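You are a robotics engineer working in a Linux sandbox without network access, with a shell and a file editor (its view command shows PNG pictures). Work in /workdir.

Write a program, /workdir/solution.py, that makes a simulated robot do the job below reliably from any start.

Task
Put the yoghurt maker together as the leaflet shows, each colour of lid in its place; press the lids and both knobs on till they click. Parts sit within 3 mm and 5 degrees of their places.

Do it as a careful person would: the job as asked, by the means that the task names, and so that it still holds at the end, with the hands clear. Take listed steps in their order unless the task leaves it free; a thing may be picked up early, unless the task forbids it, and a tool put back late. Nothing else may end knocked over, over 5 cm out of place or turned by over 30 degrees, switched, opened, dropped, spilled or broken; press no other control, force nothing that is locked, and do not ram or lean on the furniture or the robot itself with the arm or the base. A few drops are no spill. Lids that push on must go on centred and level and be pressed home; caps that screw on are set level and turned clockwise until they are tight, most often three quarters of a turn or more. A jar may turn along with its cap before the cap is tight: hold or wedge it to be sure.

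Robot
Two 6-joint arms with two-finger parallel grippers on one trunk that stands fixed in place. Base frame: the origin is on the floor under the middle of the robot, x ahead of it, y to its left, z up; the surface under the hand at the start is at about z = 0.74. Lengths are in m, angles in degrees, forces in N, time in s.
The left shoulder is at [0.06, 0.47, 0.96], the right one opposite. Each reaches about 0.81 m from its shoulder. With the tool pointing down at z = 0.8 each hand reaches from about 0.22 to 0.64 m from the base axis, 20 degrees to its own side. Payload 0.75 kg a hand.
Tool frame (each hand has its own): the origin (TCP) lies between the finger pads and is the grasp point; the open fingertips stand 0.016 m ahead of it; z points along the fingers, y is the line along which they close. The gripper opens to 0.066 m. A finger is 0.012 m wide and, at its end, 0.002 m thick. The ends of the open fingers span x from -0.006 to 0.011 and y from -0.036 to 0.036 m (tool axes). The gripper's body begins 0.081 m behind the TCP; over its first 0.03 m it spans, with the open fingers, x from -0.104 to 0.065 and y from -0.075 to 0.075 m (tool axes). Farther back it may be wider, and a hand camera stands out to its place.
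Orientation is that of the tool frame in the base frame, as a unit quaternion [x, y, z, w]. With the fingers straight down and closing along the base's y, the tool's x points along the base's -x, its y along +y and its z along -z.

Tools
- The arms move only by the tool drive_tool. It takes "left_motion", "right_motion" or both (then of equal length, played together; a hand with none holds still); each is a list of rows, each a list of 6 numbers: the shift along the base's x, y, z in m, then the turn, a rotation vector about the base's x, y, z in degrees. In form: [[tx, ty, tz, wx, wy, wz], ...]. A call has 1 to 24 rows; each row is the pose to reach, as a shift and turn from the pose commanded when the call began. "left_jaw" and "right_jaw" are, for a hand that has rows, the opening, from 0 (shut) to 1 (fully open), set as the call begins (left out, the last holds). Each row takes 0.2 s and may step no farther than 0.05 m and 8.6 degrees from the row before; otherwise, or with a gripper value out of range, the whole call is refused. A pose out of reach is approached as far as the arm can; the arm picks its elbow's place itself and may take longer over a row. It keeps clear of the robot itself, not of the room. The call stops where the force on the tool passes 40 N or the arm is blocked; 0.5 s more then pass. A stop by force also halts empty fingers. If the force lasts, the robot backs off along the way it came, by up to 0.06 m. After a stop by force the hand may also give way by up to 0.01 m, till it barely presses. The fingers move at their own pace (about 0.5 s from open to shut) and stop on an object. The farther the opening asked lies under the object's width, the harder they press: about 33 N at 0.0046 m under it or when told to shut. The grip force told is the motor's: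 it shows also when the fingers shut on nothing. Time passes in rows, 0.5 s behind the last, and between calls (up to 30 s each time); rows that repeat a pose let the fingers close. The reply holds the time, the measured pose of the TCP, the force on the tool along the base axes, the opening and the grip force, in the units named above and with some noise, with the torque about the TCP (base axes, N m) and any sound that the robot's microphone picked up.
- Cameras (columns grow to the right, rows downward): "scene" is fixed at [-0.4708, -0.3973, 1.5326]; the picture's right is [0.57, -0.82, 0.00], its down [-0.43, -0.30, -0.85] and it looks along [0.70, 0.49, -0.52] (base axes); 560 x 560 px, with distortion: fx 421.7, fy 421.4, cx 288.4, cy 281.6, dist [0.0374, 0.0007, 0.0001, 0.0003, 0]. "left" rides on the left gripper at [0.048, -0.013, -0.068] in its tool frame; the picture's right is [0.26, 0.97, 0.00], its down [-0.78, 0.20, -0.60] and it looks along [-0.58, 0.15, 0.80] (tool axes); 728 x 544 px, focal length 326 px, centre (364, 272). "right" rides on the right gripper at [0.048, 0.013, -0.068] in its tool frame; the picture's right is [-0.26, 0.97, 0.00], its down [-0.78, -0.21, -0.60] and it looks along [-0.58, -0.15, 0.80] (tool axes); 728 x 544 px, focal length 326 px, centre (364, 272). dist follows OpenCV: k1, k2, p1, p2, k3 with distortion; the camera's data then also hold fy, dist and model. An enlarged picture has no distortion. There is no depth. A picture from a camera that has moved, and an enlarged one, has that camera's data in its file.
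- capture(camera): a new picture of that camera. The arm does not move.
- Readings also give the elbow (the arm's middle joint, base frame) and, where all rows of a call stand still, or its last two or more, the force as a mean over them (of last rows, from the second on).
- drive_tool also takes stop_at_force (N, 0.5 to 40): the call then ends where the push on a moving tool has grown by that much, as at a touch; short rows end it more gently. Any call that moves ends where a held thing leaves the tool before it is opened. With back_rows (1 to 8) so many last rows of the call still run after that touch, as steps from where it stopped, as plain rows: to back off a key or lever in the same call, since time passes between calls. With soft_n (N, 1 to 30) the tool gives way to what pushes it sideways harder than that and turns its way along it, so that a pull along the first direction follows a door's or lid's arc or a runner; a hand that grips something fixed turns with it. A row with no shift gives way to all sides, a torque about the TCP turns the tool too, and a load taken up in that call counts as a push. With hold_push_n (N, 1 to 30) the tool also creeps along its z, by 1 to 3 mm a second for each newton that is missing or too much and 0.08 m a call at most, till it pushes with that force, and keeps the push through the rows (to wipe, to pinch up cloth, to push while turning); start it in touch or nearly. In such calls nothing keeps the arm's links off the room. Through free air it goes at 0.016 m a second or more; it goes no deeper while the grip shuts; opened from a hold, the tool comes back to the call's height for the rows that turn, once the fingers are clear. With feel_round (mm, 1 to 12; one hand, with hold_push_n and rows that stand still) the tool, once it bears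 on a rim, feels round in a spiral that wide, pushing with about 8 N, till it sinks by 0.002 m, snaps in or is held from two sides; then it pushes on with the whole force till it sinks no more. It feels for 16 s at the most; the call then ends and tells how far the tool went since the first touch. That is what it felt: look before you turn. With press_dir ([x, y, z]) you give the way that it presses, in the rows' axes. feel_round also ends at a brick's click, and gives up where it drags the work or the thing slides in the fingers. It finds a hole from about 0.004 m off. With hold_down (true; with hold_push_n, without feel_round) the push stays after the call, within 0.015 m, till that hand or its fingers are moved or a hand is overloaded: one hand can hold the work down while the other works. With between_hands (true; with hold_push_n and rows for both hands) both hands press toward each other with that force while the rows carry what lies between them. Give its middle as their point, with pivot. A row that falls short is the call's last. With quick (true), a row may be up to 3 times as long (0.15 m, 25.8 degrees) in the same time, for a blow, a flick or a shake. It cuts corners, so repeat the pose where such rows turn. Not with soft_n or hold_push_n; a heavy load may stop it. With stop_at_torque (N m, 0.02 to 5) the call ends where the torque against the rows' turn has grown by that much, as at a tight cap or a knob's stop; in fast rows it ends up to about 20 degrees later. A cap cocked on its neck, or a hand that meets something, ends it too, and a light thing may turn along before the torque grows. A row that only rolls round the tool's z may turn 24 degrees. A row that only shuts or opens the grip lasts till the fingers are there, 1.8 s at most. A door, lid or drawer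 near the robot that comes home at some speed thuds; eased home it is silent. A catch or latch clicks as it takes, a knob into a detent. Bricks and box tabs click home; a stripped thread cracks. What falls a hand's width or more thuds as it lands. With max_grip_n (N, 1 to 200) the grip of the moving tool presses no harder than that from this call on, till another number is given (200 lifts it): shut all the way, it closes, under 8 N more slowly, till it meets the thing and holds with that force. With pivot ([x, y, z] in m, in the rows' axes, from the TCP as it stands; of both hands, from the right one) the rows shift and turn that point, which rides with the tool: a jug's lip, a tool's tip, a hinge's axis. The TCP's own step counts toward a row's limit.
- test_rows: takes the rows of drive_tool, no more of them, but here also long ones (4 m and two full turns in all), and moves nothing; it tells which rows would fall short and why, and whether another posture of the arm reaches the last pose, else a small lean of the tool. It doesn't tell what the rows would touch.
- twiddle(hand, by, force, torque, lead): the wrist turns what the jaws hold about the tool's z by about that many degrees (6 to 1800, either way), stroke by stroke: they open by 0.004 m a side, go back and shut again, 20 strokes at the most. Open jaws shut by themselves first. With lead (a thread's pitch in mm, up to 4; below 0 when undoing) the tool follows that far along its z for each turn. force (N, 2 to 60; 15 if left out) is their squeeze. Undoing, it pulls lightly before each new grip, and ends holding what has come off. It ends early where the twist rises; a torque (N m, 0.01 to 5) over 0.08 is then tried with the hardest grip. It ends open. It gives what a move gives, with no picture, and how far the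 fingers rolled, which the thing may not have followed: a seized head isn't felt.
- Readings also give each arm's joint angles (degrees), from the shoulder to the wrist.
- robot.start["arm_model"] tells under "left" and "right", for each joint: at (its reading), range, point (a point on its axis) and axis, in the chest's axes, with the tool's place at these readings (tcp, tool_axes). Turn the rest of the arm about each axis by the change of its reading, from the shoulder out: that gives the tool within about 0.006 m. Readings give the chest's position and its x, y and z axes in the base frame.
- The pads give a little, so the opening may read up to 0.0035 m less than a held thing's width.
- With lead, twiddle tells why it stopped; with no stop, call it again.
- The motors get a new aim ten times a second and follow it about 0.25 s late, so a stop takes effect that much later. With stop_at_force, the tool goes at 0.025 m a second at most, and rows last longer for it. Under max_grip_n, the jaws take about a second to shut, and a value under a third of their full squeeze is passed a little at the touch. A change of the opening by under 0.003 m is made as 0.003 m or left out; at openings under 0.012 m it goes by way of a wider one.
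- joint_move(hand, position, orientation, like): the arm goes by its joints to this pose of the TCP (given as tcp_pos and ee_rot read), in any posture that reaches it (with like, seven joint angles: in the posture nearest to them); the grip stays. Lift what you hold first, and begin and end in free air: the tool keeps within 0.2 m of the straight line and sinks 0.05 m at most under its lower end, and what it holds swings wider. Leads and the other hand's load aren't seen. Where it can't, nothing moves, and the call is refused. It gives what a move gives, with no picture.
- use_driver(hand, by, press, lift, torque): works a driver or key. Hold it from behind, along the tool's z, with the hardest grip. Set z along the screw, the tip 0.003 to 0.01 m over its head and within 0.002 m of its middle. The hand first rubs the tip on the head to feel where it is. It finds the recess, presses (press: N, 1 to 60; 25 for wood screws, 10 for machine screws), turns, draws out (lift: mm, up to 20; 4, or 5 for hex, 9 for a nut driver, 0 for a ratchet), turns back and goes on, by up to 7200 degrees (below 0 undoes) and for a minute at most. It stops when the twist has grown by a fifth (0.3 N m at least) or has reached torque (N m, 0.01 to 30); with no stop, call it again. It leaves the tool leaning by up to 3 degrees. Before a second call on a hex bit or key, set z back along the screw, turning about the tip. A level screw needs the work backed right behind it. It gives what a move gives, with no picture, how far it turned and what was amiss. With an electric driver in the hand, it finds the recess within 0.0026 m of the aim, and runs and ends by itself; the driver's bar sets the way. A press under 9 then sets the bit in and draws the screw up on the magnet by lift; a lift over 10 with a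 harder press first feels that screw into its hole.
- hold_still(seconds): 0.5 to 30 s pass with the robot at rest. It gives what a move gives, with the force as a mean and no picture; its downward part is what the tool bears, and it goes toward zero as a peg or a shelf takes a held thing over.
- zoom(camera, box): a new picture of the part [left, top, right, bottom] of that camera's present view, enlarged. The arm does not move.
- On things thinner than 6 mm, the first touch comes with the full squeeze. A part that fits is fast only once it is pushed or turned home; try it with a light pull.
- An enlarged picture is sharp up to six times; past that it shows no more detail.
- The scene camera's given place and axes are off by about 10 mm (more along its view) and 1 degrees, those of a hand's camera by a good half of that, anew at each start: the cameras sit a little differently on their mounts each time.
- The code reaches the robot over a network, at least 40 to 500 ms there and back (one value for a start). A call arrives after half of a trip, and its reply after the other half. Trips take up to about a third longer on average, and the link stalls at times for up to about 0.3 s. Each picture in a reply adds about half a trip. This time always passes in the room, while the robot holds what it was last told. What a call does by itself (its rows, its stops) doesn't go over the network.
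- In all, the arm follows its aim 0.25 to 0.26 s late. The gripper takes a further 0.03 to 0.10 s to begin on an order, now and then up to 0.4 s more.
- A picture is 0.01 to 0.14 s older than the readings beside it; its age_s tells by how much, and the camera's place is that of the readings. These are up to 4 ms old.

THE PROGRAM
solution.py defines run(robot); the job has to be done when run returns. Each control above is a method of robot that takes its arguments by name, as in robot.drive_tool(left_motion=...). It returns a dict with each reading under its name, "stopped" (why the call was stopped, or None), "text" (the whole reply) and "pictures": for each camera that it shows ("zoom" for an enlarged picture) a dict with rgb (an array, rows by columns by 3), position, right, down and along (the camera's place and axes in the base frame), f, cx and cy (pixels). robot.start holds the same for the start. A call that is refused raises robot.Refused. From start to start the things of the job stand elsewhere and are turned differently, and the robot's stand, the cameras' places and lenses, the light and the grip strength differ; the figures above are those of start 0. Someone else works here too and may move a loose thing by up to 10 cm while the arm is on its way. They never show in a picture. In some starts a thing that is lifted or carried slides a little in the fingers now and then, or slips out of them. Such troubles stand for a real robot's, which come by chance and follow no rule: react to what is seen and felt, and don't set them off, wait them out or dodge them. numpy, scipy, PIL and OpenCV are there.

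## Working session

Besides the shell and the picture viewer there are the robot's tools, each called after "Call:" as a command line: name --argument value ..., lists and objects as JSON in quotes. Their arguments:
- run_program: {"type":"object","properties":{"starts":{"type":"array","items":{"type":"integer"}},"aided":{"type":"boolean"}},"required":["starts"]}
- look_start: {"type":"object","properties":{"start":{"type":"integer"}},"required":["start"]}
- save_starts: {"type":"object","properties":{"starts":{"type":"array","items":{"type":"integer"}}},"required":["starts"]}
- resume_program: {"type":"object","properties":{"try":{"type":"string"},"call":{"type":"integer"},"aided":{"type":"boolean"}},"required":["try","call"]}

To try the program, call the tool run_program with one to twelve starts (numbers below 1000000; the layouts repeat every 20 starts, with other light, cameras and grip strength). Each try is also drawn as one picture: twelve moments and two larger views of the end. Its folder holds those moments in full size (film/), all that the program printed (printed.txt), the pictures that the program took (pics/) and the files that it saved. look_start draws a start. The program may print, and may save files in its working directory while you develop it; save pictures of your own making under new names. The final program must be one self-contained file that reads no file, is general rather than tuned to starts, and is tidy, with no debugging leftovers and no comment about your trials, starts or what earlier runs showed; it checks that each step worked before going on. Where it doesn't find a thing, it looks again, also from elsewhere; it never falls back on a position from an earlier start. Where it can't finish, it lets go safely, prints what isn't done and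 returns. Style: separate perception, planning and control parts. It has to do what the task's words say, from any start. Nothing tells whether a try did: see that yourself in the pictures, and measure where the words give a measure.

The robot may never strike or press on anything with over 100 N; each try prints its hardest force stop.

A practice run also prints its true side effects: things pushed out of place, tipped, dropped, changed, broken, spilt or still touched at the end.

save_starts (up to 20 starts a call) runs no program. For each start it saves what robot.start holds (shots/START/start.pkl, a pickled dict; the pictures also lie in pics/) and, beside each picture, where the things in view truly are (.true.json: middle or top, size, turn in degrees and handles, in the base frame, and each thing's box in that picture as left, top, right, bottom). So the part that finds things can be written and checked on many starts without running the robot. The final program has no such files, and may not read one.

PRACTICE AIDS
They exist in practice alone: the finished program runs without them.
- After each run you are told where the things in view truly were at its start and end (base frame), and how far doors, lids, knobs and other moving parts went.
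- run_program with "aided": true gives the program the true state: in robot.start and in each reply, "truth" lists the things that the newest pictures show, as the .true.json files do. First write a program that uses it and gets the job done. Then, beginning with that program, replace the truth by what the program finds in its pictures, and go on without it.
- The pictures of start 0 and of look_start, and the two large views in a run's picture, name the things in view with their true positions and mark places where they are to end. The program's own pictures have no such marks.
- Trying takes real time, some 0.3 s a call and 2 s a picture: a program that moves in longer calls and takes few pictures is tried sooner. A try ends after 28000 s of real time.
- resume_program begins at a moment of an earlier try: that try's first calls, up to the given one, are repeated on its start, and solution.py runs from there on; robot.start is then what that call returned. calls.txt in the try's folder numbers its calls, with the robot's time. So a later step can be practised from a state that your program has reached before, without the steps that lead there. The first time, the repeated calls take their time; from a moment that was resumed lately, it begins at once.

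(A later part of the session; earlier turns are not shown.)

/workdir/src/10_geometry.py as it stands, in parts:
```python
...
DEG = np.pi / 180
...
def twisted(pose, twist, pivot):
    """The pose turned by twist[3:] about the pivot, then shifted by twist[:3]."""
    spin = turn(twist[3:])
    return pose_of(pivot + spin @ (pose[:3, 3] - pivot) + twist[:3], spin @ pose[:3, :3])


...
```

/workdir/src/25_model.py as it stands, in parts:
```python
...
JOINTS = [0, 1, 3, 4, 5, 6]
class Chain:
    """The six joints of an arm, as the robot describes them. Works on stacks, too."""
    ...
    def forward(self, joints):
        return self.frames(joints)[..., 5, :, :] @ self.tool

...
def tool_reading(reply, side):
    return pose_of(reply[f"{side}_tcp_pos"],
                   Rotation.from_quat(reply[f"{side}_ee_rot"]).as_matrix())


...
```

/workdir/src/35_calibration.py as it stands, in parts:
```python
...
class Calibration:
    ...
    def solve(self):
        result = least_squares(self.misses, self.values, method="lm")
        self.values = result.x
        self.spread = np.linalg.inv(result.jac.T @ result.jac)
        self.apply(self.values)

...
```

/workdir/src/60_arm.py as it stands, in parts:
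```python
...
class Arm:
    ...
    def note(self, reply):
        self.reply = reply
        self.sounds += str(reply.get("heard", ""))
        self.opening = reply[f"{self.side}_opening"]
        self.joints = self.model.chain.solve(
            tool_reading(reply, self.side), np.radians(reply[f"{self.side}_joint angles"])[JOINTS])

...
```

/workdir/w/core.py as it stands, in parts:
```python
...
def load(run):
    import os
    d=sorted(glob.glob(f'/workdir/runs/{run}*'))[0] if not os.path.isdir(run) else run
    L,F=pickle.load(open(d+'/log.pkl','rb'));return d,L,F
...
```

```bash
cd /workdir && cut -c1-170 runs/016_start0/log.txt | grep -v ' sight ' | head -230
```

```text
[   1    3.1]       truth yoghurt maker [461.  69. 768.] tilt 0 yaw -89.00
[   4    9.8] find_base (0.774294670846395, 988, array([0.48150649, 0.0724456 , 0.73927861]))
[  35   68.0] leaflet 0.74 315 [629.18  83.13 740.85] -0.39
[  58  101.3] part dome clear [475.18 341.96 739.48] 0.83
[  58  101.3] part dome knob green [ 469.62 -101.07  745.9 ] 0.81
[  58  101.3] part jar terracotta [ 469.78 -241.01  746.09] 0.75
[  58  101.3] part jar terracotta [ 469.6  -310.42  745.79] 0.71
[  58  101.3] part timer knob black [ 329.56 -101.12  744.69] 0.71
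[  58  101.3] part lid blue [ 399.   -310.1   746.09] 0.70
[  58  101.3] part lid red [ 399.66 -100.02  746.61] 0.70
[  58  101.3] part lid yellow [ 399.32 -170.48  747.02] 0.70
[  58  101.3] part jar terracotta [ 469.77 -170.89  745.9 ] 0.69
[  58  101.3] part lid white [ 398.66 -240.51  747.71] 0.66
[  58  101.3] part jar terracotta [ 539.78 -171.24  745.49] 0.63
[  58  101.3] part lid blue [ 328.76 -310.49  747.19] 0.61
[  58  101.3] part jar terracotta [ 539.17 -310.9   745.36] 0.61
[  58  101.3] part lid yellow [ 329.31 -239.94  746.1 ] 0.60
[  58  101.3] part jar terracotta [ 539.2  -240.77  745.61] 0.56
[  58  101.3] part jar terracotta [ 692.95 -214.8   741.88] 0.53
[  58  101.3] part lid red [ 329.69 -171.04  746.24] 0.49
[  58  101.3] spots 77
[  58  101.3] ===== timer knob right tilt 12.00 from [ 329.56 -101.12  744.69] spot None
[  61  115.7] sighted 0.17 25 [ 6.65  3.57 14.63] 759.32 black
[  63  117.8] TROUBLE the timer knob has gone from its place
[  65  120.2] base 0.60 730 [-0.26 -0.1   0.26  0.02  0.02 -0.1 ]
[  86  147.4] part dome clear [475.18 342.3  739.29] 0.86
[  86  147.4] part dome knob green [ 469.55 -101.19  745.99] 0.83
[  86  147.4] part jar terracotta [ 469.75 -171.01  745.98] 0.76
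[  86  147.4] part jar terracotta [ 469.17 -310.55  746.59] 0.76
[  86  147.4] part jar terracotta [ 469.62 -241.14  745.92] 0.72
[  86  147.4] part lid blue [ 399.01 -310.11  746.52] 0.71
[  86  147.4] part lid red [ 399.69 -100.04  746.52] 0.71
[  86  147.4] part lid yellow [ 399.39 -170.43  746.91] 0.70
[  86  147.4] part lid white [ 398.84 -240.51  747.63] 0.69
[  86  147.4] part timer knob black [ 353.65 -119.83  744.72] 0.68
[  86  147.4] part jar terracotta [ 539.19 -170.97  745.93] 0.67
[  86  147.4] part lid yellow [ 329.18 -239.97  746.35] 0.61
[  86  147.4] part jar terracotta [ 538.95 -310.89  745.7 ] 0.59
[  86  147.4] part jar terracotta [ 539.14 -240.57  746.33] 0.56
[  86  147.4] part lid blue [ 328.52 -310.29  747.81] 0.56
[  86  147.4] part jar terracotta [ 692.98 -214.32  741.33] 0.52
[  86  147.4] part lid red [ 329.48 -171.18  746.6 ] 0.50
[  86  147.4] ===== timer knob right tilt 12.00 from [ 353.65 -119.83  744.72] spot None
[  89  161.5] sighted 0.72 104 [0.81 0.88 1.39] 746.10 black
[  90  162.9] above [-0.57  0.47 -0.93]
[  91  164.4] down [-0.57  0.57  1.2 ]
[  91  164.4] settled [-0.57  0.57  1.2 ]
[  92  165.3] gripped 27.00 32.30
[  95  169.1] held 0.70 73 [-1.68 -0.27  0.55  0.3   0.08 -0.  ] 27.00
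[  95  169.1] base 0.75 546 [ 0.37 -0.09 -0.11 -0.06 -0.02  0.22]
[  97  172.4] hover [-1.4  -0.79  8.13]
[ 103  177.1] aimed [ 1.22  1.4  14.22] 0.21
[ 104  178.1] dipped [ 0.55 -0.39  6.04] 0.87 [ -5.8 -13.7   2.5]
[ 105  181.1] urged [0.8  0.72 3.85] 0.96 [0.2 0.3 0.4]
[ 106  184.3]    >> drive_tool ['heard: snap']
[ 106  184.3] pressed 30 [ 1.05  0.41 -2.66] 0.02 [3.6 9.7 0.8] 27.00
[ 110  188.2] base 0.71 1048 [-0.03  0.25 -0.25 -0.04 -0.02 -0.05]
[ 110  188.2] seated True 0.88 22 [-0.29  0.13 -0.11] 0.50
[ 110  188.2] ===== jar 7 right tilt 36.00 from [ 692.98 -214.32  741.33] spot None
[ 112  193.3] sighted 0.71 188 [ 2.31  1.06 -0.52] 740.81 terracotta
[ 113  194.9] above [-0.59  0.89 -4.56]
[ 114  197.4] down [0.48 0.6  1.81]
[ 116  199.5] settled [ 0.64 -0.22  0.38]
[ 117  201.0] gripped 45.10 32.80
[ 118  203.1]    >> drive_tool ['stopped in row 5 (right hand): the held thing left the tool; the commanded pose is now the measured one']
[ 119  204.2] TROUBLE the jar has slipped from the fingers
[ 121  207.7] base 0.61 739 [-0.57 -0.1   0.19  0.03  0.   -0.02]
[ 142  234.9] part dome knob green [ 469.96 -100.96  745.61] 0.85
[ 142  234.9] part dome clear [475.19 342.48 739.55] 0.84
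[ 142  234.9] part jar terracotta [ 469.51 -310.57  746.36] 0.77
[ 142  234.9] part jar terracotta [ 470.01 -171.21  745.86] 0.76
[ 142  234.9] part jar terracotta [ 469.81 -241.1   746.2 ] 0.75
[ 142  234.9] part lid blue [ 399.47 -310.15  746.62] 0.72
[ 142  234.9] part lid white [ 399.05 -240.46  747.3 ] 0.71
[ 142  234.9] part lid yellow [ 399.75 -170.23  746.76] 0.70
[ 142  234.9] part jar terracotta [ 539.73 -171.47  745.14] 0.65
[ 142  234.9] part lid red [ 399.68 -100.16  746.93] 0.64
[ 142  234.9] part lid yellow [ 329.73 -240.08  745.99] 0.62
[ 142  234.9] part jar terracotta [ 539.35 -310.98  745.55] 0.62
[ 142  234.9] part jar terracotta [ 539.41 -240.7   745.55] 0.61
[ 142  234.9] part lid blue [ 328.86 -310.73  747.53] 0.53
[ 142  234.9] part jar terracotta [ 692.71 -213.33  741.74] 0.52
[ 142  234.9] part lid red [ 329.47 -170.72  746.38] 0.45
[ 142  234.9] ===== jar 7 right tilt 36.00 from [ 692.71 -213.33  741.74] spot None
[ 145  249.7] sighted 0.68 189 [ 3.38  0.71 -1.12] 740.62 terracotta
[ 146  251.2] above [ 0.66 -1.19  6.27]
[ 147  253.4] down [0.94 0.8  6.53]
[ 152  258.2] settled [0.89 0.79 1.4 ]
[ 153  259.7] gripped 45.10 32.70
[ 156  264.7] held 0.63 184 [-0.32  0.12 -1.03 -0.66  0.39 -0.  ] 45.10
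[ 156  264.7] base 0.69 310 [ 0.36 -0.28 -0.29  0.05 -0.03 -0.06]
[ 158  268.8] hover [ 2.46  0.19 17.8 ]
[ 160  270.4] aimed [ 0.28  0.6  16.44] 0.33
[ 161  271.4] dipped [-1.3  -0.33 11.03] 0.57 [-9.1 -9.5  3.4]
[ 162  274.3]       truth stoneware jar [537.  36. 803.] tilt 6 yaw -99.00
[ 162  274.3] urged [-3.37 -2.27  2.23] 1.11 [2.5 2.2 0.2]
[ 163  277.3] pressed 4 [-1.86 -0.32  1.24] 0.64 [-3.3 -3.6  2.2] 45.10
[ 164  278.1]       truth stoneware jar [539.  39. 801.] tilt 0 yaw -99.00
[ 167  281.1] base 0.72 852 [ 0.08  0.25 -0.6  -0.01  0.04  0.04]
[ 167  281.1] seated False 0.64 143 [-0.63 -0.59 -1.42] 3.10
[ 167  281.1] ===== jar 6 right tilt 20.00 from [ 469.51 -310.57  746.36] spot None
[ 169  285.5] sighted 0.74 241 [0.01 1.1  0.73] 747.10 terracotta
[ 170  287.2] above [-1.25 -1.36 -1.42]
[ 171  289.3] down [-2.3  -0.18 -1.17]
[ 172  290.1] settled [ 0.04 -0.44 -0.7 ]
[ 173  291.6] gripped 45.10 33.00
[ 176  296.6] held 0.77 244 [ 0.07 -0.4   0.14 -0.32  0.48  0.  ] 45.10
[ 176  296.6] base 0.78 374 [-0.02  0.18 -0.3   0.01  0.03  0.06]
[ 178  299.7] hover [ 0.26  1.55 15.32]
[ 184  304.5] aimed [ 0.1  -0.68  9.46] 0.64
[ 185  305.5]       truth stoneware jar [484.   4. 804.] tilt 1 yaw -166.00
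[ 185  305.5] dipped [-0.45 -0.81  2.91] 0.73 [-9.1 -9.5  0.7]
[ 186  308.5] pressed 4 [0.07 0.34 0.14] 0.12 [-4.4 -4.7  1.2] 45.10
[ 190  312.1] base 0.67 888 [ 0.21 -0.17 -0.32  0.07  0.   -0.08]
[ 190  312.1] seated False 0.80 292 [-0.81 -0.84 -0.08] 0.59
[ 190  312.1] ===== jar 2 right tilt 44.00 from [ 539.35 -310.98  745.55] spot [0.37 0.17 0.74]
[ 192  317.1] sighted 0.69 160 [1.38 2.69 1.63] 747.18 terracotta
[ 193  318.8] above [-0.66 -0.45 -0.65]
[ 194  321.3] down [-1.69 -2.07 -0.52]
[ 198  324.7] settled [1.34 0.57 0.21]
[ 199  326.2] gripped 45.10 32.80
[ 202  332.2] held 0.66 182 [-1.72 -0.03 -0.44 -0.21  0.98 -0.  ] 45.10
[ 203  336.3]       truth stoneware jar [365. 173. 782.] tilt 1 yaw -158.00
[ 204  337.5]       truth stoneware jar [366. 175. 772.] tilt 1 yaw -158.00
[ 204  337.5] put [ 2.29  1.09 -0.19] [-1.3 -6.5  3.3]
[ 206  339.9] ===== jar 2 left tilt 12.00 from [367.29 176.09 740.  ] spot None
[ 209  348.4] sighted 0.89 268 [-0.74  0.43 -0.45] 739.55 terracotta
[ 210  350.0] above [-0.46  0.37 -1.  ]
[ 211  352.0] down [-1.82  2.31 -0.98]
[ 212  352.8] settled [-1.05 -0.55 -0.58]
[ 213  354.3] gripped 44.80 33.10
[ 216  358.1] held 0.83 215 [-0.67 -0.06 -0.2   0.1   0.09  0.  ] 44.80
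[ 216  358.1] base 0.85 745 [-0.16 -0.01 -0.25  0.01 -0.05 -0.  ]
[ 218  361.8] hover [-0.58 -0.4  13.91]
[ 229  370.8] aimed [ 1.81  1.   19.92] 0.61
[ 230  371.8] dipped [-1.54  2.43 13.12] 0.97 [-6.5  4.5  0.7]
[ 231  374.8] urged [-3.26  3.29 11.52] 1.14 [-8.5  6.5 -1.4]
[ 234  377.9] held 0.83 215 [ 1.12 -0.15 -0.24  0.19  1.69  0.  ] 44.80
[ 234  377.9] base 0.85 737 [-0.01  0.22 -0.15  0.01 -0.07  0.01]
[ 236  381.5] hover [-0.15  0.79 12.42]
[ 245  388.8] aimed [ 1.24 -3.21 17.82] 0.46
[ 246  389.8]       truth stoneware jar [538. 104. 808.] tilt 1 yaw -150.00
[ 246  389.8] dipped [-0.4  -0.12  6.32] 0.96 [-7.7  6.   2. ]
[ 247  393.0]       truth stoneware jar [538. 104. 801.] tilt 0 yaw -150.00
[ 247  393.0] pressed 4 [-0.2   0.19 -0.48] 0.30 [-8.6  6.5 -0.3] 44.80
[ 251  397.0] base 0.80 1148 [ 0.04 -0.28 -0.03 -0.08 -0.04  0.  ]
[ 251  397.0] seated False 0.86 233 [-0.69  0.64 -0.18] 0.28
[ 251  397.0] ===== jar 1 right tilt 36.00 from [ 469.81 -241.1   746.2 ] spot None
[ 254  405.4] sighted 0.74 194 [-0.06  0.96  0.16] 746.36 terracotta
[ 255  407.1] above [-4.62  0.44 -4.34]
[ 257  410.4] down [-1.2  -3.05 -0.84]
[ 259  412.1] settled [ 1.05 -0.96  1.21]
[ 260  413.6] gripped 45.10 32.50
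[ 263  418.2] held 0.57 170 [-0.77 -0.48  0.11  0.33  0.28 -0.  ] 45.10
[ 263  418.2] base 0.67 233 [-0.44  0.08  0.08  0.03  0.01 -0.03]
[ 265  422.4] hover [-1.02 -2.71 11.87]
[ 268  424.8] aimed [ 0.59  0.91 15.31] 0.10
[ 269  425.9] dipped [0.01 1.19 8.61] 0.19 [1.9 2.5 2.8]
[ 270  429.3]       truth stoneware jar [482.  69. 801.] tilt 0 yaw -145.00
[ 270  429.3] pressed 4 [ 0.29  0.52 -0.12] 0.16 [-4.5 -3.4  1.8] 45.10
[ 274  433.2] base 0.62 734 [ 0.47  0.49 -0.4   0.11  0.04  0.07]
[ 274  433.2] seated False 0.59 128 [-0.45 -0.95 -1.16] 3.03
[ 274  433.2] ===== jar 5 right tilt 16.00 from [ 470.01 -171.21  745.86] spot None
[ 276  437.3] sighted 0.80 257 [-0.08  1.27  0.33] 746.19 terracotta
[ 277  439.0] above [-1.7  -1.66 -5.96]
[ 278  441.2] down [-1.58 -1.47  0.51]
[ 281  443.5] settled [ 0.25 -0.01  0.01]
[ 282  445.0] gripped 44.80 33.10
[ 285  449.0] held 0.73 234 [-0.43 -0.09 -0.24 -0.21  0.43  0.  ] 44.80
[ 285  449.0] base 0.71 295 [-0.05 -0.76  0.41 -0.    0.02  0.05]
[ 287  452.5] hover [-0.78 -1.43 10.62]
[ 296  459.6] aimed [ 0.67  0.81 13.71] 0.50
[ 297  460.6] dipped [-0.15 -1.72 10.97] 0.11 [-6.3 -7.5  0. ]
[ 298  463.5]       truth stoneware jar [425.  33. 809.] tilt 5 yaw -164.00
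[ 298  463.5] urged [-1.89 -2.65  7.68] 0.47 [-3.3 -4.6 -1.7]
[ 299  466.9]       truth stoneware jar [426.  33. 803.] tilt 5 yaw -164.00
[ 299  466.9] pressed 4 [-1.06 -1.76  1.06] 0.41 [4.6 8.8 1.5] 44.60
[ 300  467.9]       truth stoneware jar [428.  35. 801.] tilt 0 yaw -164.00
[ 303  470.5] base 0.54 860 [ 0.06  0.28 -0.44  0.05  0.16 -0.03]
[ 303  470.5] seated False 0.78 267 [ 0.65 -0.29 -0.49] 0.50
[ 303  470.5] ===== jar 3 right tilt 44.00 from [ 539.41 -240.7   745.55] spot [0.37 0.17 0.74]
[ 305  475.3] sighted 0.71 161 [0.8  2.1  1.29] 746.84 terracotta
[ 306  477.3] above [-0.32 -0.62 -0.43]
[ 307  479.8] down [ 0.58 -1.62  1.04]
[ 311  483.8] settled [-1.24 -0.58 -0.63]
[ 312  485.3] gripped 44.80 32.50
[ 315  490.9] held 0.64 177 [-1.87  0.52  0.01 -0.18  0.84 -0.  ] 44.80
[ 317  496.1] put [-0.77  0.21 -0.33] [ -3.7 -11.2   4.6]
[ 319  498.3] ===== jar 3 left tilt 179.98 from [364.23 175.21 740.  ] spot None
[ 322  506.7] sighted 0.89 272 [-0.85 -1.22 -0.45] 739.55 terracotta
[ 323  508.2] above [ 2.24 -0.92  1.01]
[ 324  510.1] down [ 2.94 -1.25  1.22]
[ 328  513.8] settled [ 0.46 -1.72  1.25]
[ 329  515.2] gripped 45.10 33.00
[ 332  519.1] held 0.82 219 [-0.34 -0.24 -0.46  0.51  0.01 -0.  ] 45.10
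[ 332  519.1] base 0.81 788 [-0.3   0.17 -0.14  0.02  0.14  0.01]
[ 334  522.3] hover [ 1.06 -1.42 15.95]
[ 336  523.9] aimed [ 0.81 -0.94 16.65] 0.14
[ 337  524.9]       truth stoneware jar [480. 135. 806.] tilt 0 yaw -171.00
[ 337  524.9] dipped [-0.37  0.11  4.75] 0.59 [-5.8  6.7  1.6]
[ 338  528.1]       truth stoneware jar [480. 134. 801.] tilt 0 yaw -171.00
[ 338  528.1] pressed 4 [ 0.2  -0.78 -0.45] 0.05 [ 5.1 -3.7  1.9] 45.10
[ 342  532.5] base 0.71 1242 [-0.07 -0.26 -0.42  0.18 -0.15 -0.03]
[ 342  532.5] seated False 0.85 313 [-0.93 -0.08 -0.7 ] 0.73
[ 342  532.5] ===== jar 4 right tilt 32.00 from [ 539.73 -171.47  745.14] spot None
[ 345  540.4] sighted 0.77 213 [0.89 1.76 0.74] 745.88 terracotta
[ 346  542.0] above [-3.77 -2.21 -5.99]
[ 348  545.3] down [-2.71 -1.28 -2.27]
[ 349  546.1] settled [ 0.07 -1.13 -0.57]
[ 350  547.6] gripped 45.10 33.10
[ 353  551.8] held 0.68 201 [ 0.32  0.05 -0.73 -0.6   0.3  -0.  ] 44.80
[ 353  551.8] base 0.73 193 [ 0.1  -0.28 -0.14  0.    0.01 -0.01]
[ 355  556.2] hover [ 0.56 -1.01 12.57]
[ 364  563.4] aimed [ 1.39  1.47 18.58] 0.50
[ 365  564.4]       truth stoneware jar [425. 100. 809.] tilt 1 yaw -159.00
[ 365  564.4] dipped [0.11 0.29 8.17] 0.75 [-1.3 -1.3  1.8]
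[ 366  567.8]       truth stoneware jar [425. 100. 801.] tilt 0 yaw -159.00
[ 366  567.8] pressed 4 [-0.26  0.22 -0.34] 0.08 [-0.9 -2.6  0.1] 44.80
[ 370  571.8] base 0.52 756 [ 0.28  0.44 -0.35 -0.01  0.19  0.1 ]
[ 370  571.8] seated False 0.67 64 [-0.88 -0.95  0.03] 0.35
[ 370  571.8] ===== blue lid on jar 7 right tilt 36.00 from [ 328.86 -310.73  747.53] spot None
[ 372  577.7] sighted 0.93 194 [ 1.44  1.57 -0.32] 747.21 blue
[ 373  579.6] above [-2.17 -1.22 -0.33]
[ 374  581.2] down [-5.02 -1.51 -0.86]
[ 376  582.8] settled [ 0.41 -0.9   1.1 ]
[ 377  584.3] gripped 47.80 33.30
[ 380  589.5] held 0.96 163 [-0.02  0.12  0.05 -0.42  0.14  0.  ] 47.80
[ 380  589.5] base 0.61 381 [-0.41  0.19 -0.12  0.06 -0.02 -0.1 ]
[ 380  589.5] under 0.00 0 [0. 0. 0.]
[ 382  592.8] hover [-0.46  1.66 12.42]
```

View /workdir/runs/016_start0/film.png

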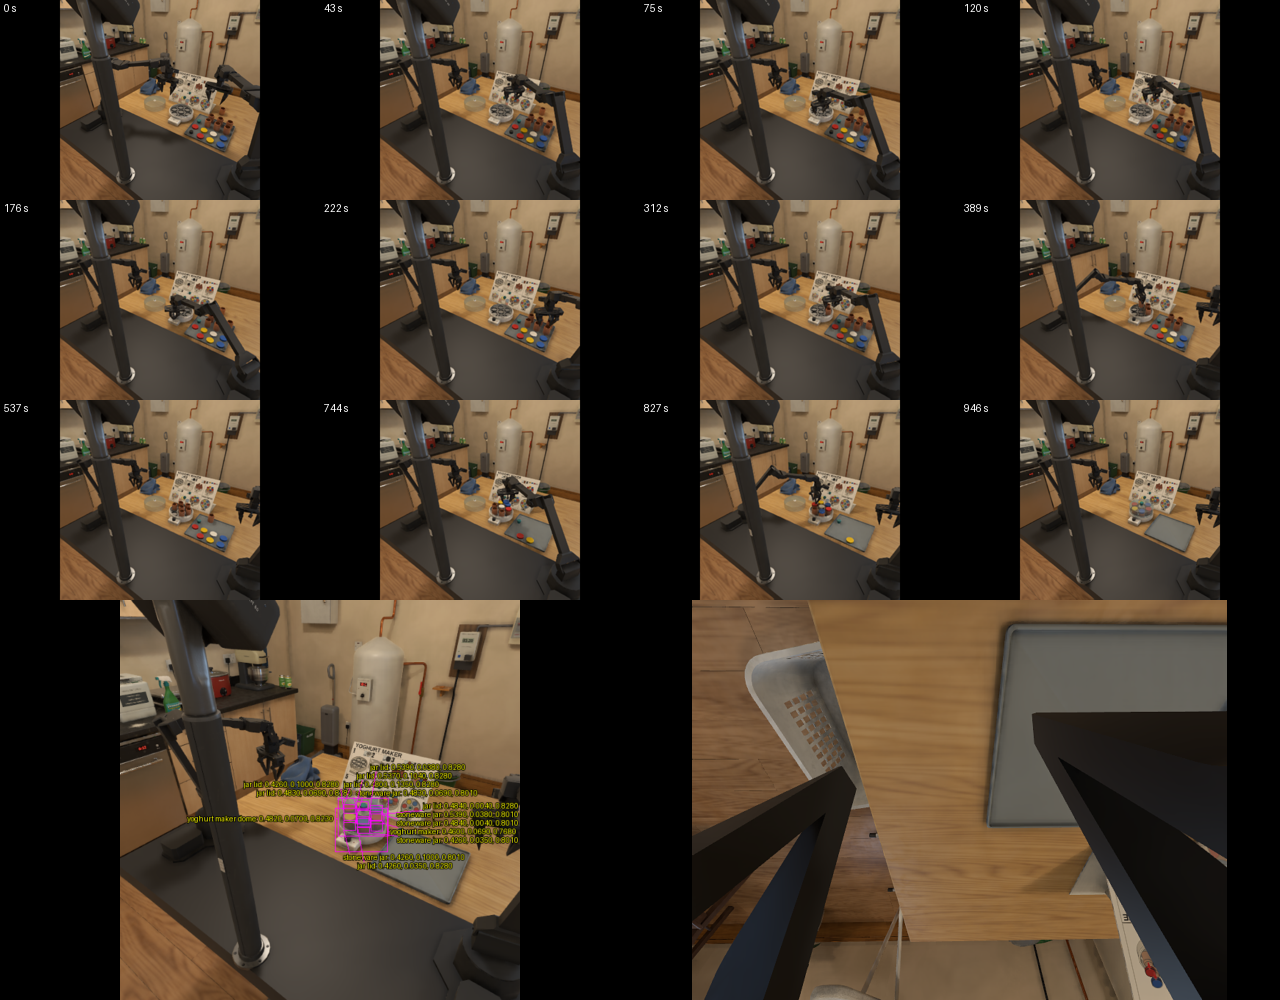

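```bash
cd /workdir && cut -c1-150 runs/016_start0/log.txt | grep -v ' sight ' | tail -n +231 | grep -v -E 'above|down|gripped|settled'
```

```text
[ 390  599.1] aimed [ 1.26  0.04 14.15] 0.89
[ 391  600.1] dipped [-0.38 -0.6   1.91] 1.14 [-12.5 -11.5   2.7]
[ 392  603.1]    >> drive_tool ['heard: snap']
[ 392  603.1] pressed 30 [0.63 1.04 0.13] 0.22 [9.4 9.1 2.8] 47.80
[ 396  606.9] base 0.59 581 [-0.29 -0.07 -0.34  0.01  0.08  0.02]
[ 396  606.9] seated True 0.77 134 [-0.32 -0.41 -0.26] 0.44
[ 396  606.9] ===== red lid on jar 6 right tilt 20.00 from [ 399.68 -100.16  746.93] spot None
[ 398  610.6] sighted 0.86 198 [ 0.55 -0.16 -0.85] 746.07 red
[ 404  618.9] held 0.92 189 [-1.81  0.06  0.13  0.07  0.2  -0.  ] 47.50
[ 404  618.9] base 0.58 363 [ 0.53  0.03 -0.12 -0.05  0.03  0.28]
[ 404  618.9] under 0.76 16 [-0.83 -0.29 -0.07]
[ 406  622.0] hover [ 0.54 -1.16 11.83]
[ 409  624.6] aimed [-0.05 -0.23 11.17] 0.49
[ 410  625.6] dipped [-0.61 -1.23  7.49] 0.42 [5.2 6.5 1.2]
[ 411  628.6] urged [-2.54 -2.49  4.51] 0.97 [-6.4 -8.3 -1.3]
[ 412  631.8]    >> drive_tool ['heard: snap']
[ 412  631.8] pressed 30 [-1.54 -1.1   0.73] 0.35 [ 2.5  2.4 -0.2] 47.50
[ 416  635.4] base 0.59 687 [-0.4  -0.3  -0.19  0.04  0.03 -0.32]
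[ 416  635.4] seated True 0.74 166 [ 0.04 -0.15 -0.01] 0.66
[ 416  635.4] ===== yellow lid on jar 2 right tilt 179.98 from [ 399.75 -170.23  746.76] spot [ 0.4  -0.1   0.75]
[ 418  639.7] sighted 0.72 170 [ 0.36 -0.2   0.34] 747.11 yellow
[ 431  654.1] held 0.86 192 [-0.25 -0.09  0.09 -0.11  0.29 -0.  ] 47.50
[ 432  656.4]       truth jar lid [ 400. -101.  764.] tilt 1 yaw -173.00
[ 433  657.8] put [-0.36  1.46  0.53] [-4.2 -5.8  5.1]
[ 435  660.6] ===== yellow lid on jar 2 left tilt 28.00 from [399.86 -98.86 746.07] spot None
[ 438  669.3] sighted 0.95 184 [-0.32  0.03  0.56] 746.63 yellow
[ 444  678.2] held 0.93 127 [-0.96  0.21  0.34 -0.22  0.04 -0.  ] 47.80
[ 444  678.2] base 0.74 712 [ 0.26  0.28 -0.02  0.19 -0.12  0.04]
[ 444  678.2] under 0.80 45 [-0.48  0.41 -0.09]
[ 446  682.1] hover [ 0.9  -1.61 16.65]
[ 449  684.5] aimed [ 0.97 -0.51 15.73] 0.20
[ 450  685.6] dipped [-0.02  0.76  6.89] 0.58 [-3.3  4.1  4. ]
[ 451  688.8]    >> drive_tool ['heard: snap']
[ 451  688.8] pressed 30 [ 0.84 -0.47 -0.58] 0.18 [-0.6  1.   1.7] 47.80
[ 455  692.6] base 0.74 830 [-0.27 -0.15  0.04  0.2  -0.04  0.05]
[ 455  692.6] seated True 0.81 142 [-0.1   0.4   0.01] 0.20
[ 455  692.6] ===== white lid on jar 1 right tilt 32.00 from [ 399.05 -240.46  747.3 ] spot None
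[ 458  701.1] sighted 0.92 202 [ 0.98  1.2  -0.21] 747.09 white
[ 465  711.2] held 0.93 161 [-0.22  0.12 -0.23 -0.11  0.1   0.  ] 47.50
[ 465  711.2] base 0.61 368 [ 0.01 -0.33 -0.33  0.01 -0.03 -0.17]
[ 465  711.2] under 0.74 32 [-0.59 -0.31 -0.1 ]
[ 467  714.6] hover [-0.78 -1.31 10.1 ]
[ 470  717.2] aimed [ 0.04  0.58 13.95] 0.32
[ 471  718.2] dipped [-0.19 -0.01  7.93] 0.56 [ -7.6 -10.6   1.9]
[ 472  721.3] urged [ 0.5  -1.02  3.2 ] 0.75 [1.8 3.1 0.1]
[ 473  724.5]    >> drive_tool ['heard: snap']
[ 473  724.5] pressed 30 [ 0.02 -0.52  0.32] 0.19 [-3.3 -3.6  0.6] 47.50
[ 477  728.2] base 0.61 633 [-0.05  0.09 -0.6   0.02  0.05  0.05]
[ 477  728.2] seated True 0.79 154 [-0.14 -1.44  0.45] 0.24
[ 477  728.2] ===== blue lid on jar 5 right tilt 16.00 from [ 399.47 -310.15  746.62] spot None
[ 479  733.1] sighted 0.85 198 [0.   0.23 0.44] 747.05 blue
[ 487  744.4] held 0.93 203 [ 0.04  0.06  0.21 -0.06  0.51  0.  ] 47.80
[ 487  744.4] base 0.58 402 [ 0.35 -0.19 -0.15 -0.03 -0.    0.05]
[ 487  744.4] under 0.69 168 [ 0.55  0.25 -0.15]
[ 489  747.7] hover [ 0.57 -1.75 10.79]
[ 495  752.6] aimed [ 1.22  1.22 15.92] 0.73
[ 496  753.8] dipped [-0.51  0.01  9.66] 0.27 [-3.2 -6.   1.1]
[ 497  756.8] urged [-1.68 -1.11  2.46] 0.42 [6.3 8.2 0.4]
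[ 498  759.7]    >> drive_tool ['heard: snap']
[ 498  759.7] pressed 30 [-1.35 -0.59 -2.69] 0.23 [ 8.3 11.7  2.6] 47.80
[ 502  763.3] base 0.62 800 [-0.28  0.17 -0.08  0.06 -0.07 -0.04]
[ 502  763.3] seated True 0.83 196 [-0.26 -0.28  0.28] 0.04
[ 502  763.3] ===== red lid on jar 3 left tilt 36.00 from [ 329.47 -170.72  746.38] spot [0.36 0.17 0.74]
[ 505  773.8] sighted 0.93 155 [-0.09 -0.    0.63] 747.01 red
[ 512  785.3] held 1.00 129 [-0.6   0.38  0.48  0.09 -0.07  0.  ] 47.80
[ 513  788.3]       truth jar lid [366. 171. 762.] tilt 0 yaw -169.00
[ 514  789.9]       truth jar lid [365. 173. 747.] tilt 1 yaw -170.00
[ 515  790.9] put [ 2.16 -1.98  0.53] [-4.4  4.2  6.4]
[ 517  793.9] ===== red lid on jar 3 left tilt 179.98 from [365.54 172.01 739.55] spot None
[ 519  797.6] sighted 0.81 182 [-0.85  0.4   0.03] 739.58 red
[ 525  805.8] held 0.89 163 [-1.03  0.32 -0.21 -0.09 -0.04 -0.  ] 47.50
[ 525  805.8] base 0.72 779 [ 0.36 -0.01  0.13  0.18 -0.21 -0.02]
[ 525  805.8] under 0.84 233 [-0.28 -0.33 -0.22]
[ 527  809.0] hover [ 0.7  -2.26 11.92]
[ 538  817.6] aimed [ 0.3  -0.15 14.33] 0.18
[ 539  818.6] dipped [-0.59  0.72  9.85] 0.51 [-1.6  0.5  2.7]
[ 540  821.6] urged [-0.71  0.6   6.75] 0.51 [ 4.1 -3.6  0.9]
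[ 541  824.8]    >> drive_tool ['heard: snap']
[ 541  824.8] pressed 30 [-0.32  0.87 -3.56] 0.17 [ 5.2 -4.4  1.2] 47.50
[ 545  828.7] base 0.66 1036 [ 0.06 -0.25 -0.12  0.06 -0.18  0.16]
[ 545  828.7] seated True 0.73 158 [-0.24  0.51 -0.43] 0.49
[ 545  828.7] ===== yellow lid on jar 4 right tilt 32.00 from [ 329.73 -240.08  745.99] spot None
[ 548  836.6] sighted 0.93 203 [ 1.21 -0.37  0.83] 746.82 yellow
[ 554  846.1] held 0.95 174 [-2.2  -0.04  0.88 -0.04 -0.28 -0.  ] 47.80
[ 554  846.1] base 0.69 379 [ 0.2  -0.07 -0.17  0.12 -0.14 -0.15]
[ 554  846.1] under 0.61 112 [-0.31 -0.42 -0.09]
[ 556  849.7] hover [-1.27  0.1   9.48]
[ 559  852.0] aimed [ 0.42 -0.19 11.93] 0.50
[ 560  853.0] dipped [ 1.61  0.8  13.14] 0.42 [-4.6 -7.8  2. ]
[ 561  856.0] urged [-0.08 -0.2   7.42] 0.33 [-1.6 -0.7 -1.3]
[ 562  859.8]    >> drive_tool ['heard: snap']
[ 562  859.8] pressed 30 [-0.31 -0.37 -0.73] 0.11 [3.1 5.4 0.5] 47.80
[ 566  863.4] base 0.62 676 [-0.38  0.24 -0.6   0.05 -0.01  0.03]
[ 566  863.4] seated True 0.80 129 [ 1.   -0.59  0.06] 0.28
[ 566  863.4] ===== dome left tilt 8.00 from [475.19 342.48 739.55] spot None
[ 569  870.9] sighted 0.82 283 [0.41 0.77 0.27] 739.82 clear
[ 575  879.3] held 0.78 156 [-0.05  0.2  -0.13 -0.08 -0.53  0.  ] 7.00
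[ 575  879.3] base 0.54 629 [-0.06  0.14  0.2  -0.06 -0.02  0.21]
[ 577  882.9] hover [0.   0.49 8.26]
[ 588  892.0] aimed [-0.35  2.14  9.27] 1.00
[ 589  893.0] dipped [-0.85  1.94  7.47] 1.00 [ 0.7 -1.6  1.2]
[ 590  895.9] urged [-2.84  3.67  1.8 ] 1.39 [-3.3  4.  -3.7]
[ 591  898.9] pressed 4 [-2.08  1.93  1.13] 0.37 [-4.2  5.  -1.8] 7.00
[ 595  902.3] base 0.48 784 [-0.47  0.19  0.35 -0.08  0.02  0.03]
[ 595  902.3] seated False 0.87 248 [-0.21  0.72  0.12] 0.53
[ 595  902.3] ===== dome knob right tilt 32.00 from [ 469.96 -100.96  745.61] spot None
[ 598  911.2] sighted 0.86 124 [0.3  0.54 0.47] 746.07 green
[ 604  919.9] held 0.85 110 [-1.46  0.03  0.57 -0.76  0.34 -0.  ] 30.50
[ 604  919.9] base 0.53 399 [ 0.16 -0.07 -0.84  0.01  0.05 -0.41]
[ 604  919.9] under 0.85 137 [-0.96  0.82 -0.19]
[ 606  923.6] hover [ 1.23 -1.01 11.79]
[ 613  929.1] aimed [ 0.23  0.56 16.53] 0.28
[ 614  930.1] dipped [0.11 0.45 7.14] 0.24 [3.1 1.9 2.2]
[ 615  933.1] urged [ 0.   -1.16  4.58] 0.85 [ -9.5 -13.7  -1. ]
[ 616  936.2]    >> drive_tool ['heard: snap']
[ 616  936.2] pressed 30 [ 1.19  0.65 -0.81] 0.71 [2.9 3.5 1.9] 30.50
[ 620  940.0] base 0.59 584 [-0.16 -0.28 -0.73 -0.04  0.01  0.17]
[ 620  940.0] seated True 0.89 122 [ 0.42  1.35 -1.81] 0.22
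[ 622  945.6] real 935.59 cpu 88.06
```

```bash
cd /workdir && cat w/core.py && cat > w/aim1.py <<'EOF'
from core import *
import sys
d,L,F=load(sys.argv[1])
side=sys.argv[2]
ch=Chain(L[0]['r'],side)
def q(r):return ch.solve(tool_reading(r,side),np.radians(r[side+'_joint angles'])[JOINTS])
np.set_printoptions(precision=2,suppress=True,linewidth=200)
prev=None
for a,b in [map(int,x.split('-')) for x in sys.argv[3:]]:
    print('---')
    for n in range(a,b+1):
        e=L[n]
        if e['name']!='drive_tool':continue
        m=[k for k in range(n) if L[k]['name'] in('drive_tool',)][-1]
        q0,q1=q(L[m]['r']),q(e['r'])
        rows=np.array(e['k'][side+'_motion'])
        T=ch.forward(q0);tw=rows[-1]*np.repeat([1,DEG],3)
        dc=ch.solve(twisted(T,tw,T[:3,3]),q0)-q0
        print(n,len(rows),'cmd',dc/DEG,'got',(q1-q0)/DEG)
EOF
python3 w/aim1.py 016 left 218-230 236-246 577-589
```

```text
import glob,sys,pickle
for _f in sorted(glob.glob('/workdir/src/*.py')):
    exec(compile(open(_f).read(),_f,'exec'))
from mont import mont
np.set_printoptions(precision=2,suppress=True,linewidth=200)
def campose(pic): return pose_of(pic['position'],Rotation.from_matrix(np.column_stack([pic['right'],pic['down'],pic['along']])).as_matrix())
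def dark_mask(v,thr=19):
    m=(v.lab[...,0]<thr).astype(np.uint8)
    m=cv2.morphologyEx(m,cv2.MORPH_OPEN,np.ones((13,13),np.uint8))
    n,l=cv2.connectedComponents(m);keep=set(l[-1])|set(l[:,0])|set(l[:,-1]);keep.discard(0)
    return cv2.dilate(np.isin(l,list(keep)).astype(np.uint8),np.ones((15,15),np.uint8))>0
def draw(v,shape,pose,im=None,col=(0,255,0),screens=()):
    im=v.rgb.copy() if im is None else im
    f=EdgeFitter(v,shape,pose,np.eye(6),screens,spacing=6)
    for u in f.samples(np.zeros(6))[1]: cv2.circle(im,(int(u[0]*16),int(u[1]*16)),12,col,-1,cv2.LINE_AA,4)
    return im
def load(run):
    import os
    d=sorted(glob.glob(f'/workdir/runs/{run}*'))[0] if not os.path.isdir(run) else run
    L,F=pickle.load(open(d+'/log.pkl','rb'));return d,L,F
def getpic(L,id):
    p=L[id[0]]['r']['pictures'][id[1]];return dict(p,rgb=cv2.imdecode(p['rgb'],1),id=id)
def mkview(L,id,camera,covered=None):
    v=View(getpic(L,id),camera);v.id=id
    if covered is not None: v.covered=covered if covered.dtype==bool else np.unpackbits(covered)[:v.height*v.width].reshape(v.height,v.width)>0
    return v
def dbg(*a):print(*[np.round(x,2) if isinstance(x,(np.ndarray,float)) else x for x in a])
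def state(run,call):
    import io
    class U(pickle.Unpickler):
        def persistent_load(s,i):
            if i in('robot','reply'):return None
            if i[0]=='C':return globals()[i[1:]]
            return [k for k in globals().values() if isinstance(k,Kind) and k.name==i[1:]][0]
    return U(open(glob.glob(f'/workdir/runs/{run}*')[0]+f'/state_{call}.pkl','rb')).load()
---
218 1 cmd [-0.25  0.71 -0.78 -0.26 -0.52  0.03] got [-0.11  0.83 -0.37 -0.01  0.15  0.  ]
219 1 cmd [ 0.06 -1.34  0.94 -0.19 -0.31  0.04] got [-0.06  0.11  0.45 -0.28 -0.58  0.18]
220 1 cmd [ 0.37 -0.56 -0.82  0.39  0.33 -0.4 ] got [ 0.07 -0.17 -0.15 -0.04  0.2  -0.06]
221 1 cmd [ 0.01 -0.33 -0.01  0.14  0.07 -0.09] got [ 0.04 -0.45 -0.5   0.13 -0.07 -0.04]
222 1 cmd [-0.14  0.55 -0.03 -0.51  0.48  0.21] got [-0.02 -0.29  0.3  -0.21  0.43 -0.07]
223 1 cmd [-0.03 -0.3   0.32  0.47 -0.66 -0.09] got [ 0.03  0.   -0.02  0.22 -0.42 -0.04]
224 1 cmd [ 0.03  0.   -0.02 -0.47  0.42 -0.02] got [ 0.02  0.04 -0.13 -0.24  0.16  0.09]
225 1 cmd [ 0.02  0.04 -0.12  0.36  0.13  0.07] got [-0.03 -0.03  0.16  0.14  0.56 -0.04]
226 1 cmd [-0.03 -0.03  0.15  0.06 -0.57 -0.04] got [ 0.02 -0.03  0.04  0.37 -0.37  0.02]
227 1 cmd [ 0.02 -0.04  0.04 -0.43 -0.24  0.03] got [ 0.03 -0.03  0.16 -0.08 -0.71 -0.09]
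228 1 cmd [ 0.03 -0.02  0.14 -0.38  0.33 -0.07] got [-0.02  0.03  0.14 -0.76  0.1  -0.25]
229 1 cmd [-0.02  0.04  0.13  0.46  0.11 -0.21] got [-0.02  0.01  0.04  0.04  0.42  0.07]
230 2 cmd [-0.02  2.09 -0.22 -0.2   0.22  0.07] got [ 0.04  0.69 -0.15  0.14  0.51 -0.08]
---
236 2 cmd [-0.25  1.66 -0.98 -0.35 -0.61 -0.1 ] got [-0.03  1.75 -0.13 -0.56 -0.69 -0.03]
237 1 cmd [-0.02 -0.65 -0.45  0.4   0.41  0.05] got [-0.01  0.09 -0.71  0.1   0.21  0.05]
238 1 cmd [ 0.25  0.2   0.27  0.07  0.31 -0.1 ] got [0.02 0.   0.01 0.31 0.14 0.06]
239 1 cmd [ 0.02  0.01  0.   -0.46  0.15  0.07] got [-0.04  0.03 -0.33  0.03  1.03 -0.02]
240 1 cmd [-0.04  0.02 -0.31 -0.22 -0.57 -0.02] got [ 0.01 -0.06  0.05 -0.59 -0.53 -0.07]
241 1 cmd [ 0.01 -0.07  0.05  0.38 -0.08 -0.08] got [ 0.    0.07 -0.15  0.13 -0.57  0.08]
242 1 cmd [ 0.    0.07 -0.16  0.21  0.63  0.07] got [ 0.02 -0.02  0.06  0.43  0.43  0.01]
243 1 cmd [ 0.02 -0.02  0.06 -0.46  0.15  0.03] got [ 0.02  0.03 -0.1  -0.59  0.27  0.11]
244 1 cmd [ 0.02  0.02 -0.09  0.35 -0.13  0.1 ] got [-0.05 -0.13  0.28  0.05 -0.04 -0.06]
245 1 cmd [-0.05 -0.13  0.27  0.32 -0.44 -0.07] got [ 0.01  0.08 -0.29  0.73 -0.29 -0.13]
246 2 cmd [ 0.01  1.92 -0.48  0.2   0.25 -0.14] got [-0.15  1.14 -0.09  0.03  0.04  0.1 ]
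---
577 1 cmd [ 0.25  0.97 -0.95  0.14 -0.33 -0.34] got [-0.03  1.38 -0.92  0.29 -0.08 -0.09]
578 1 cmd [ 0.16 -1.4   0.15 -0.35 -0.03 -0.12] got [ 0.05 -0.09 -0.03 -0.22 -0.16 -0.37]
579 1 cmd [ 0.1  -0.36  0.12 -0.02  0.2   0.39] got [ 0.15 -0.08  0.12 -0.25  0.3   0.09]
580 1 cmd [-0.22 -0.29 -0.05  0.42 -0.41  0.11] got [ 0.18  0.07 -0.23 -0.   -0.1   0.14]
581 1 cmd [ 0.2   0.76  0.19 -0.69  0.06 -0.16] got [-0.04 -0.05  0.03 -0.23 -0.25 -0.1 ]
582 1 cmd [-0.04 -0.05  0.04  0.24  0.37 -0.1 ] got [ 0.03  0.04 -0.1   0.19  0.85  0.13]
583 1 cmd [ 0.03  0.03 -0.1  -0.25 -0.55  0.14] got [-0.01 -0.02  0.03 -0.23 -1.16  0.  ]
584 1 cmd [-0.01 -0.02  0.03  0.15  0.57  0.  ] got [ 0.03  0.05  0.    0.18  0.37 -0.01]
585 1 cmd [ 0.03  0.05 -0.   -0.21  0.21 -0.  ] got [-0.01 -0.19  0.41 -0.04  0.3   0.04]
586 1 cmd [-0.01 -0.19  0.4  -0.14 -0.74  0.04] got [ 0.    0.13 -0.16 -0.29 -0.36  0.02]
587 1 cmd [ 0.    0.14 -0.16  0.4   0.28  0.01] got [ 0.02 -0.03  0.08  0.37 -0.07 -0.06]
588 1 cmd [ 0.02 -0.03  0.08 -0.44  0.11 -0.05] got [ 0.01 -0.03  0.03 -0.57  0.48  0.12]
589 2 cmd [ 0.01  1.38 -0.13 -0.1   0.26  0.12] got [ 0.05  0.01  0.32 -0.01 -0.34  0.06]
```

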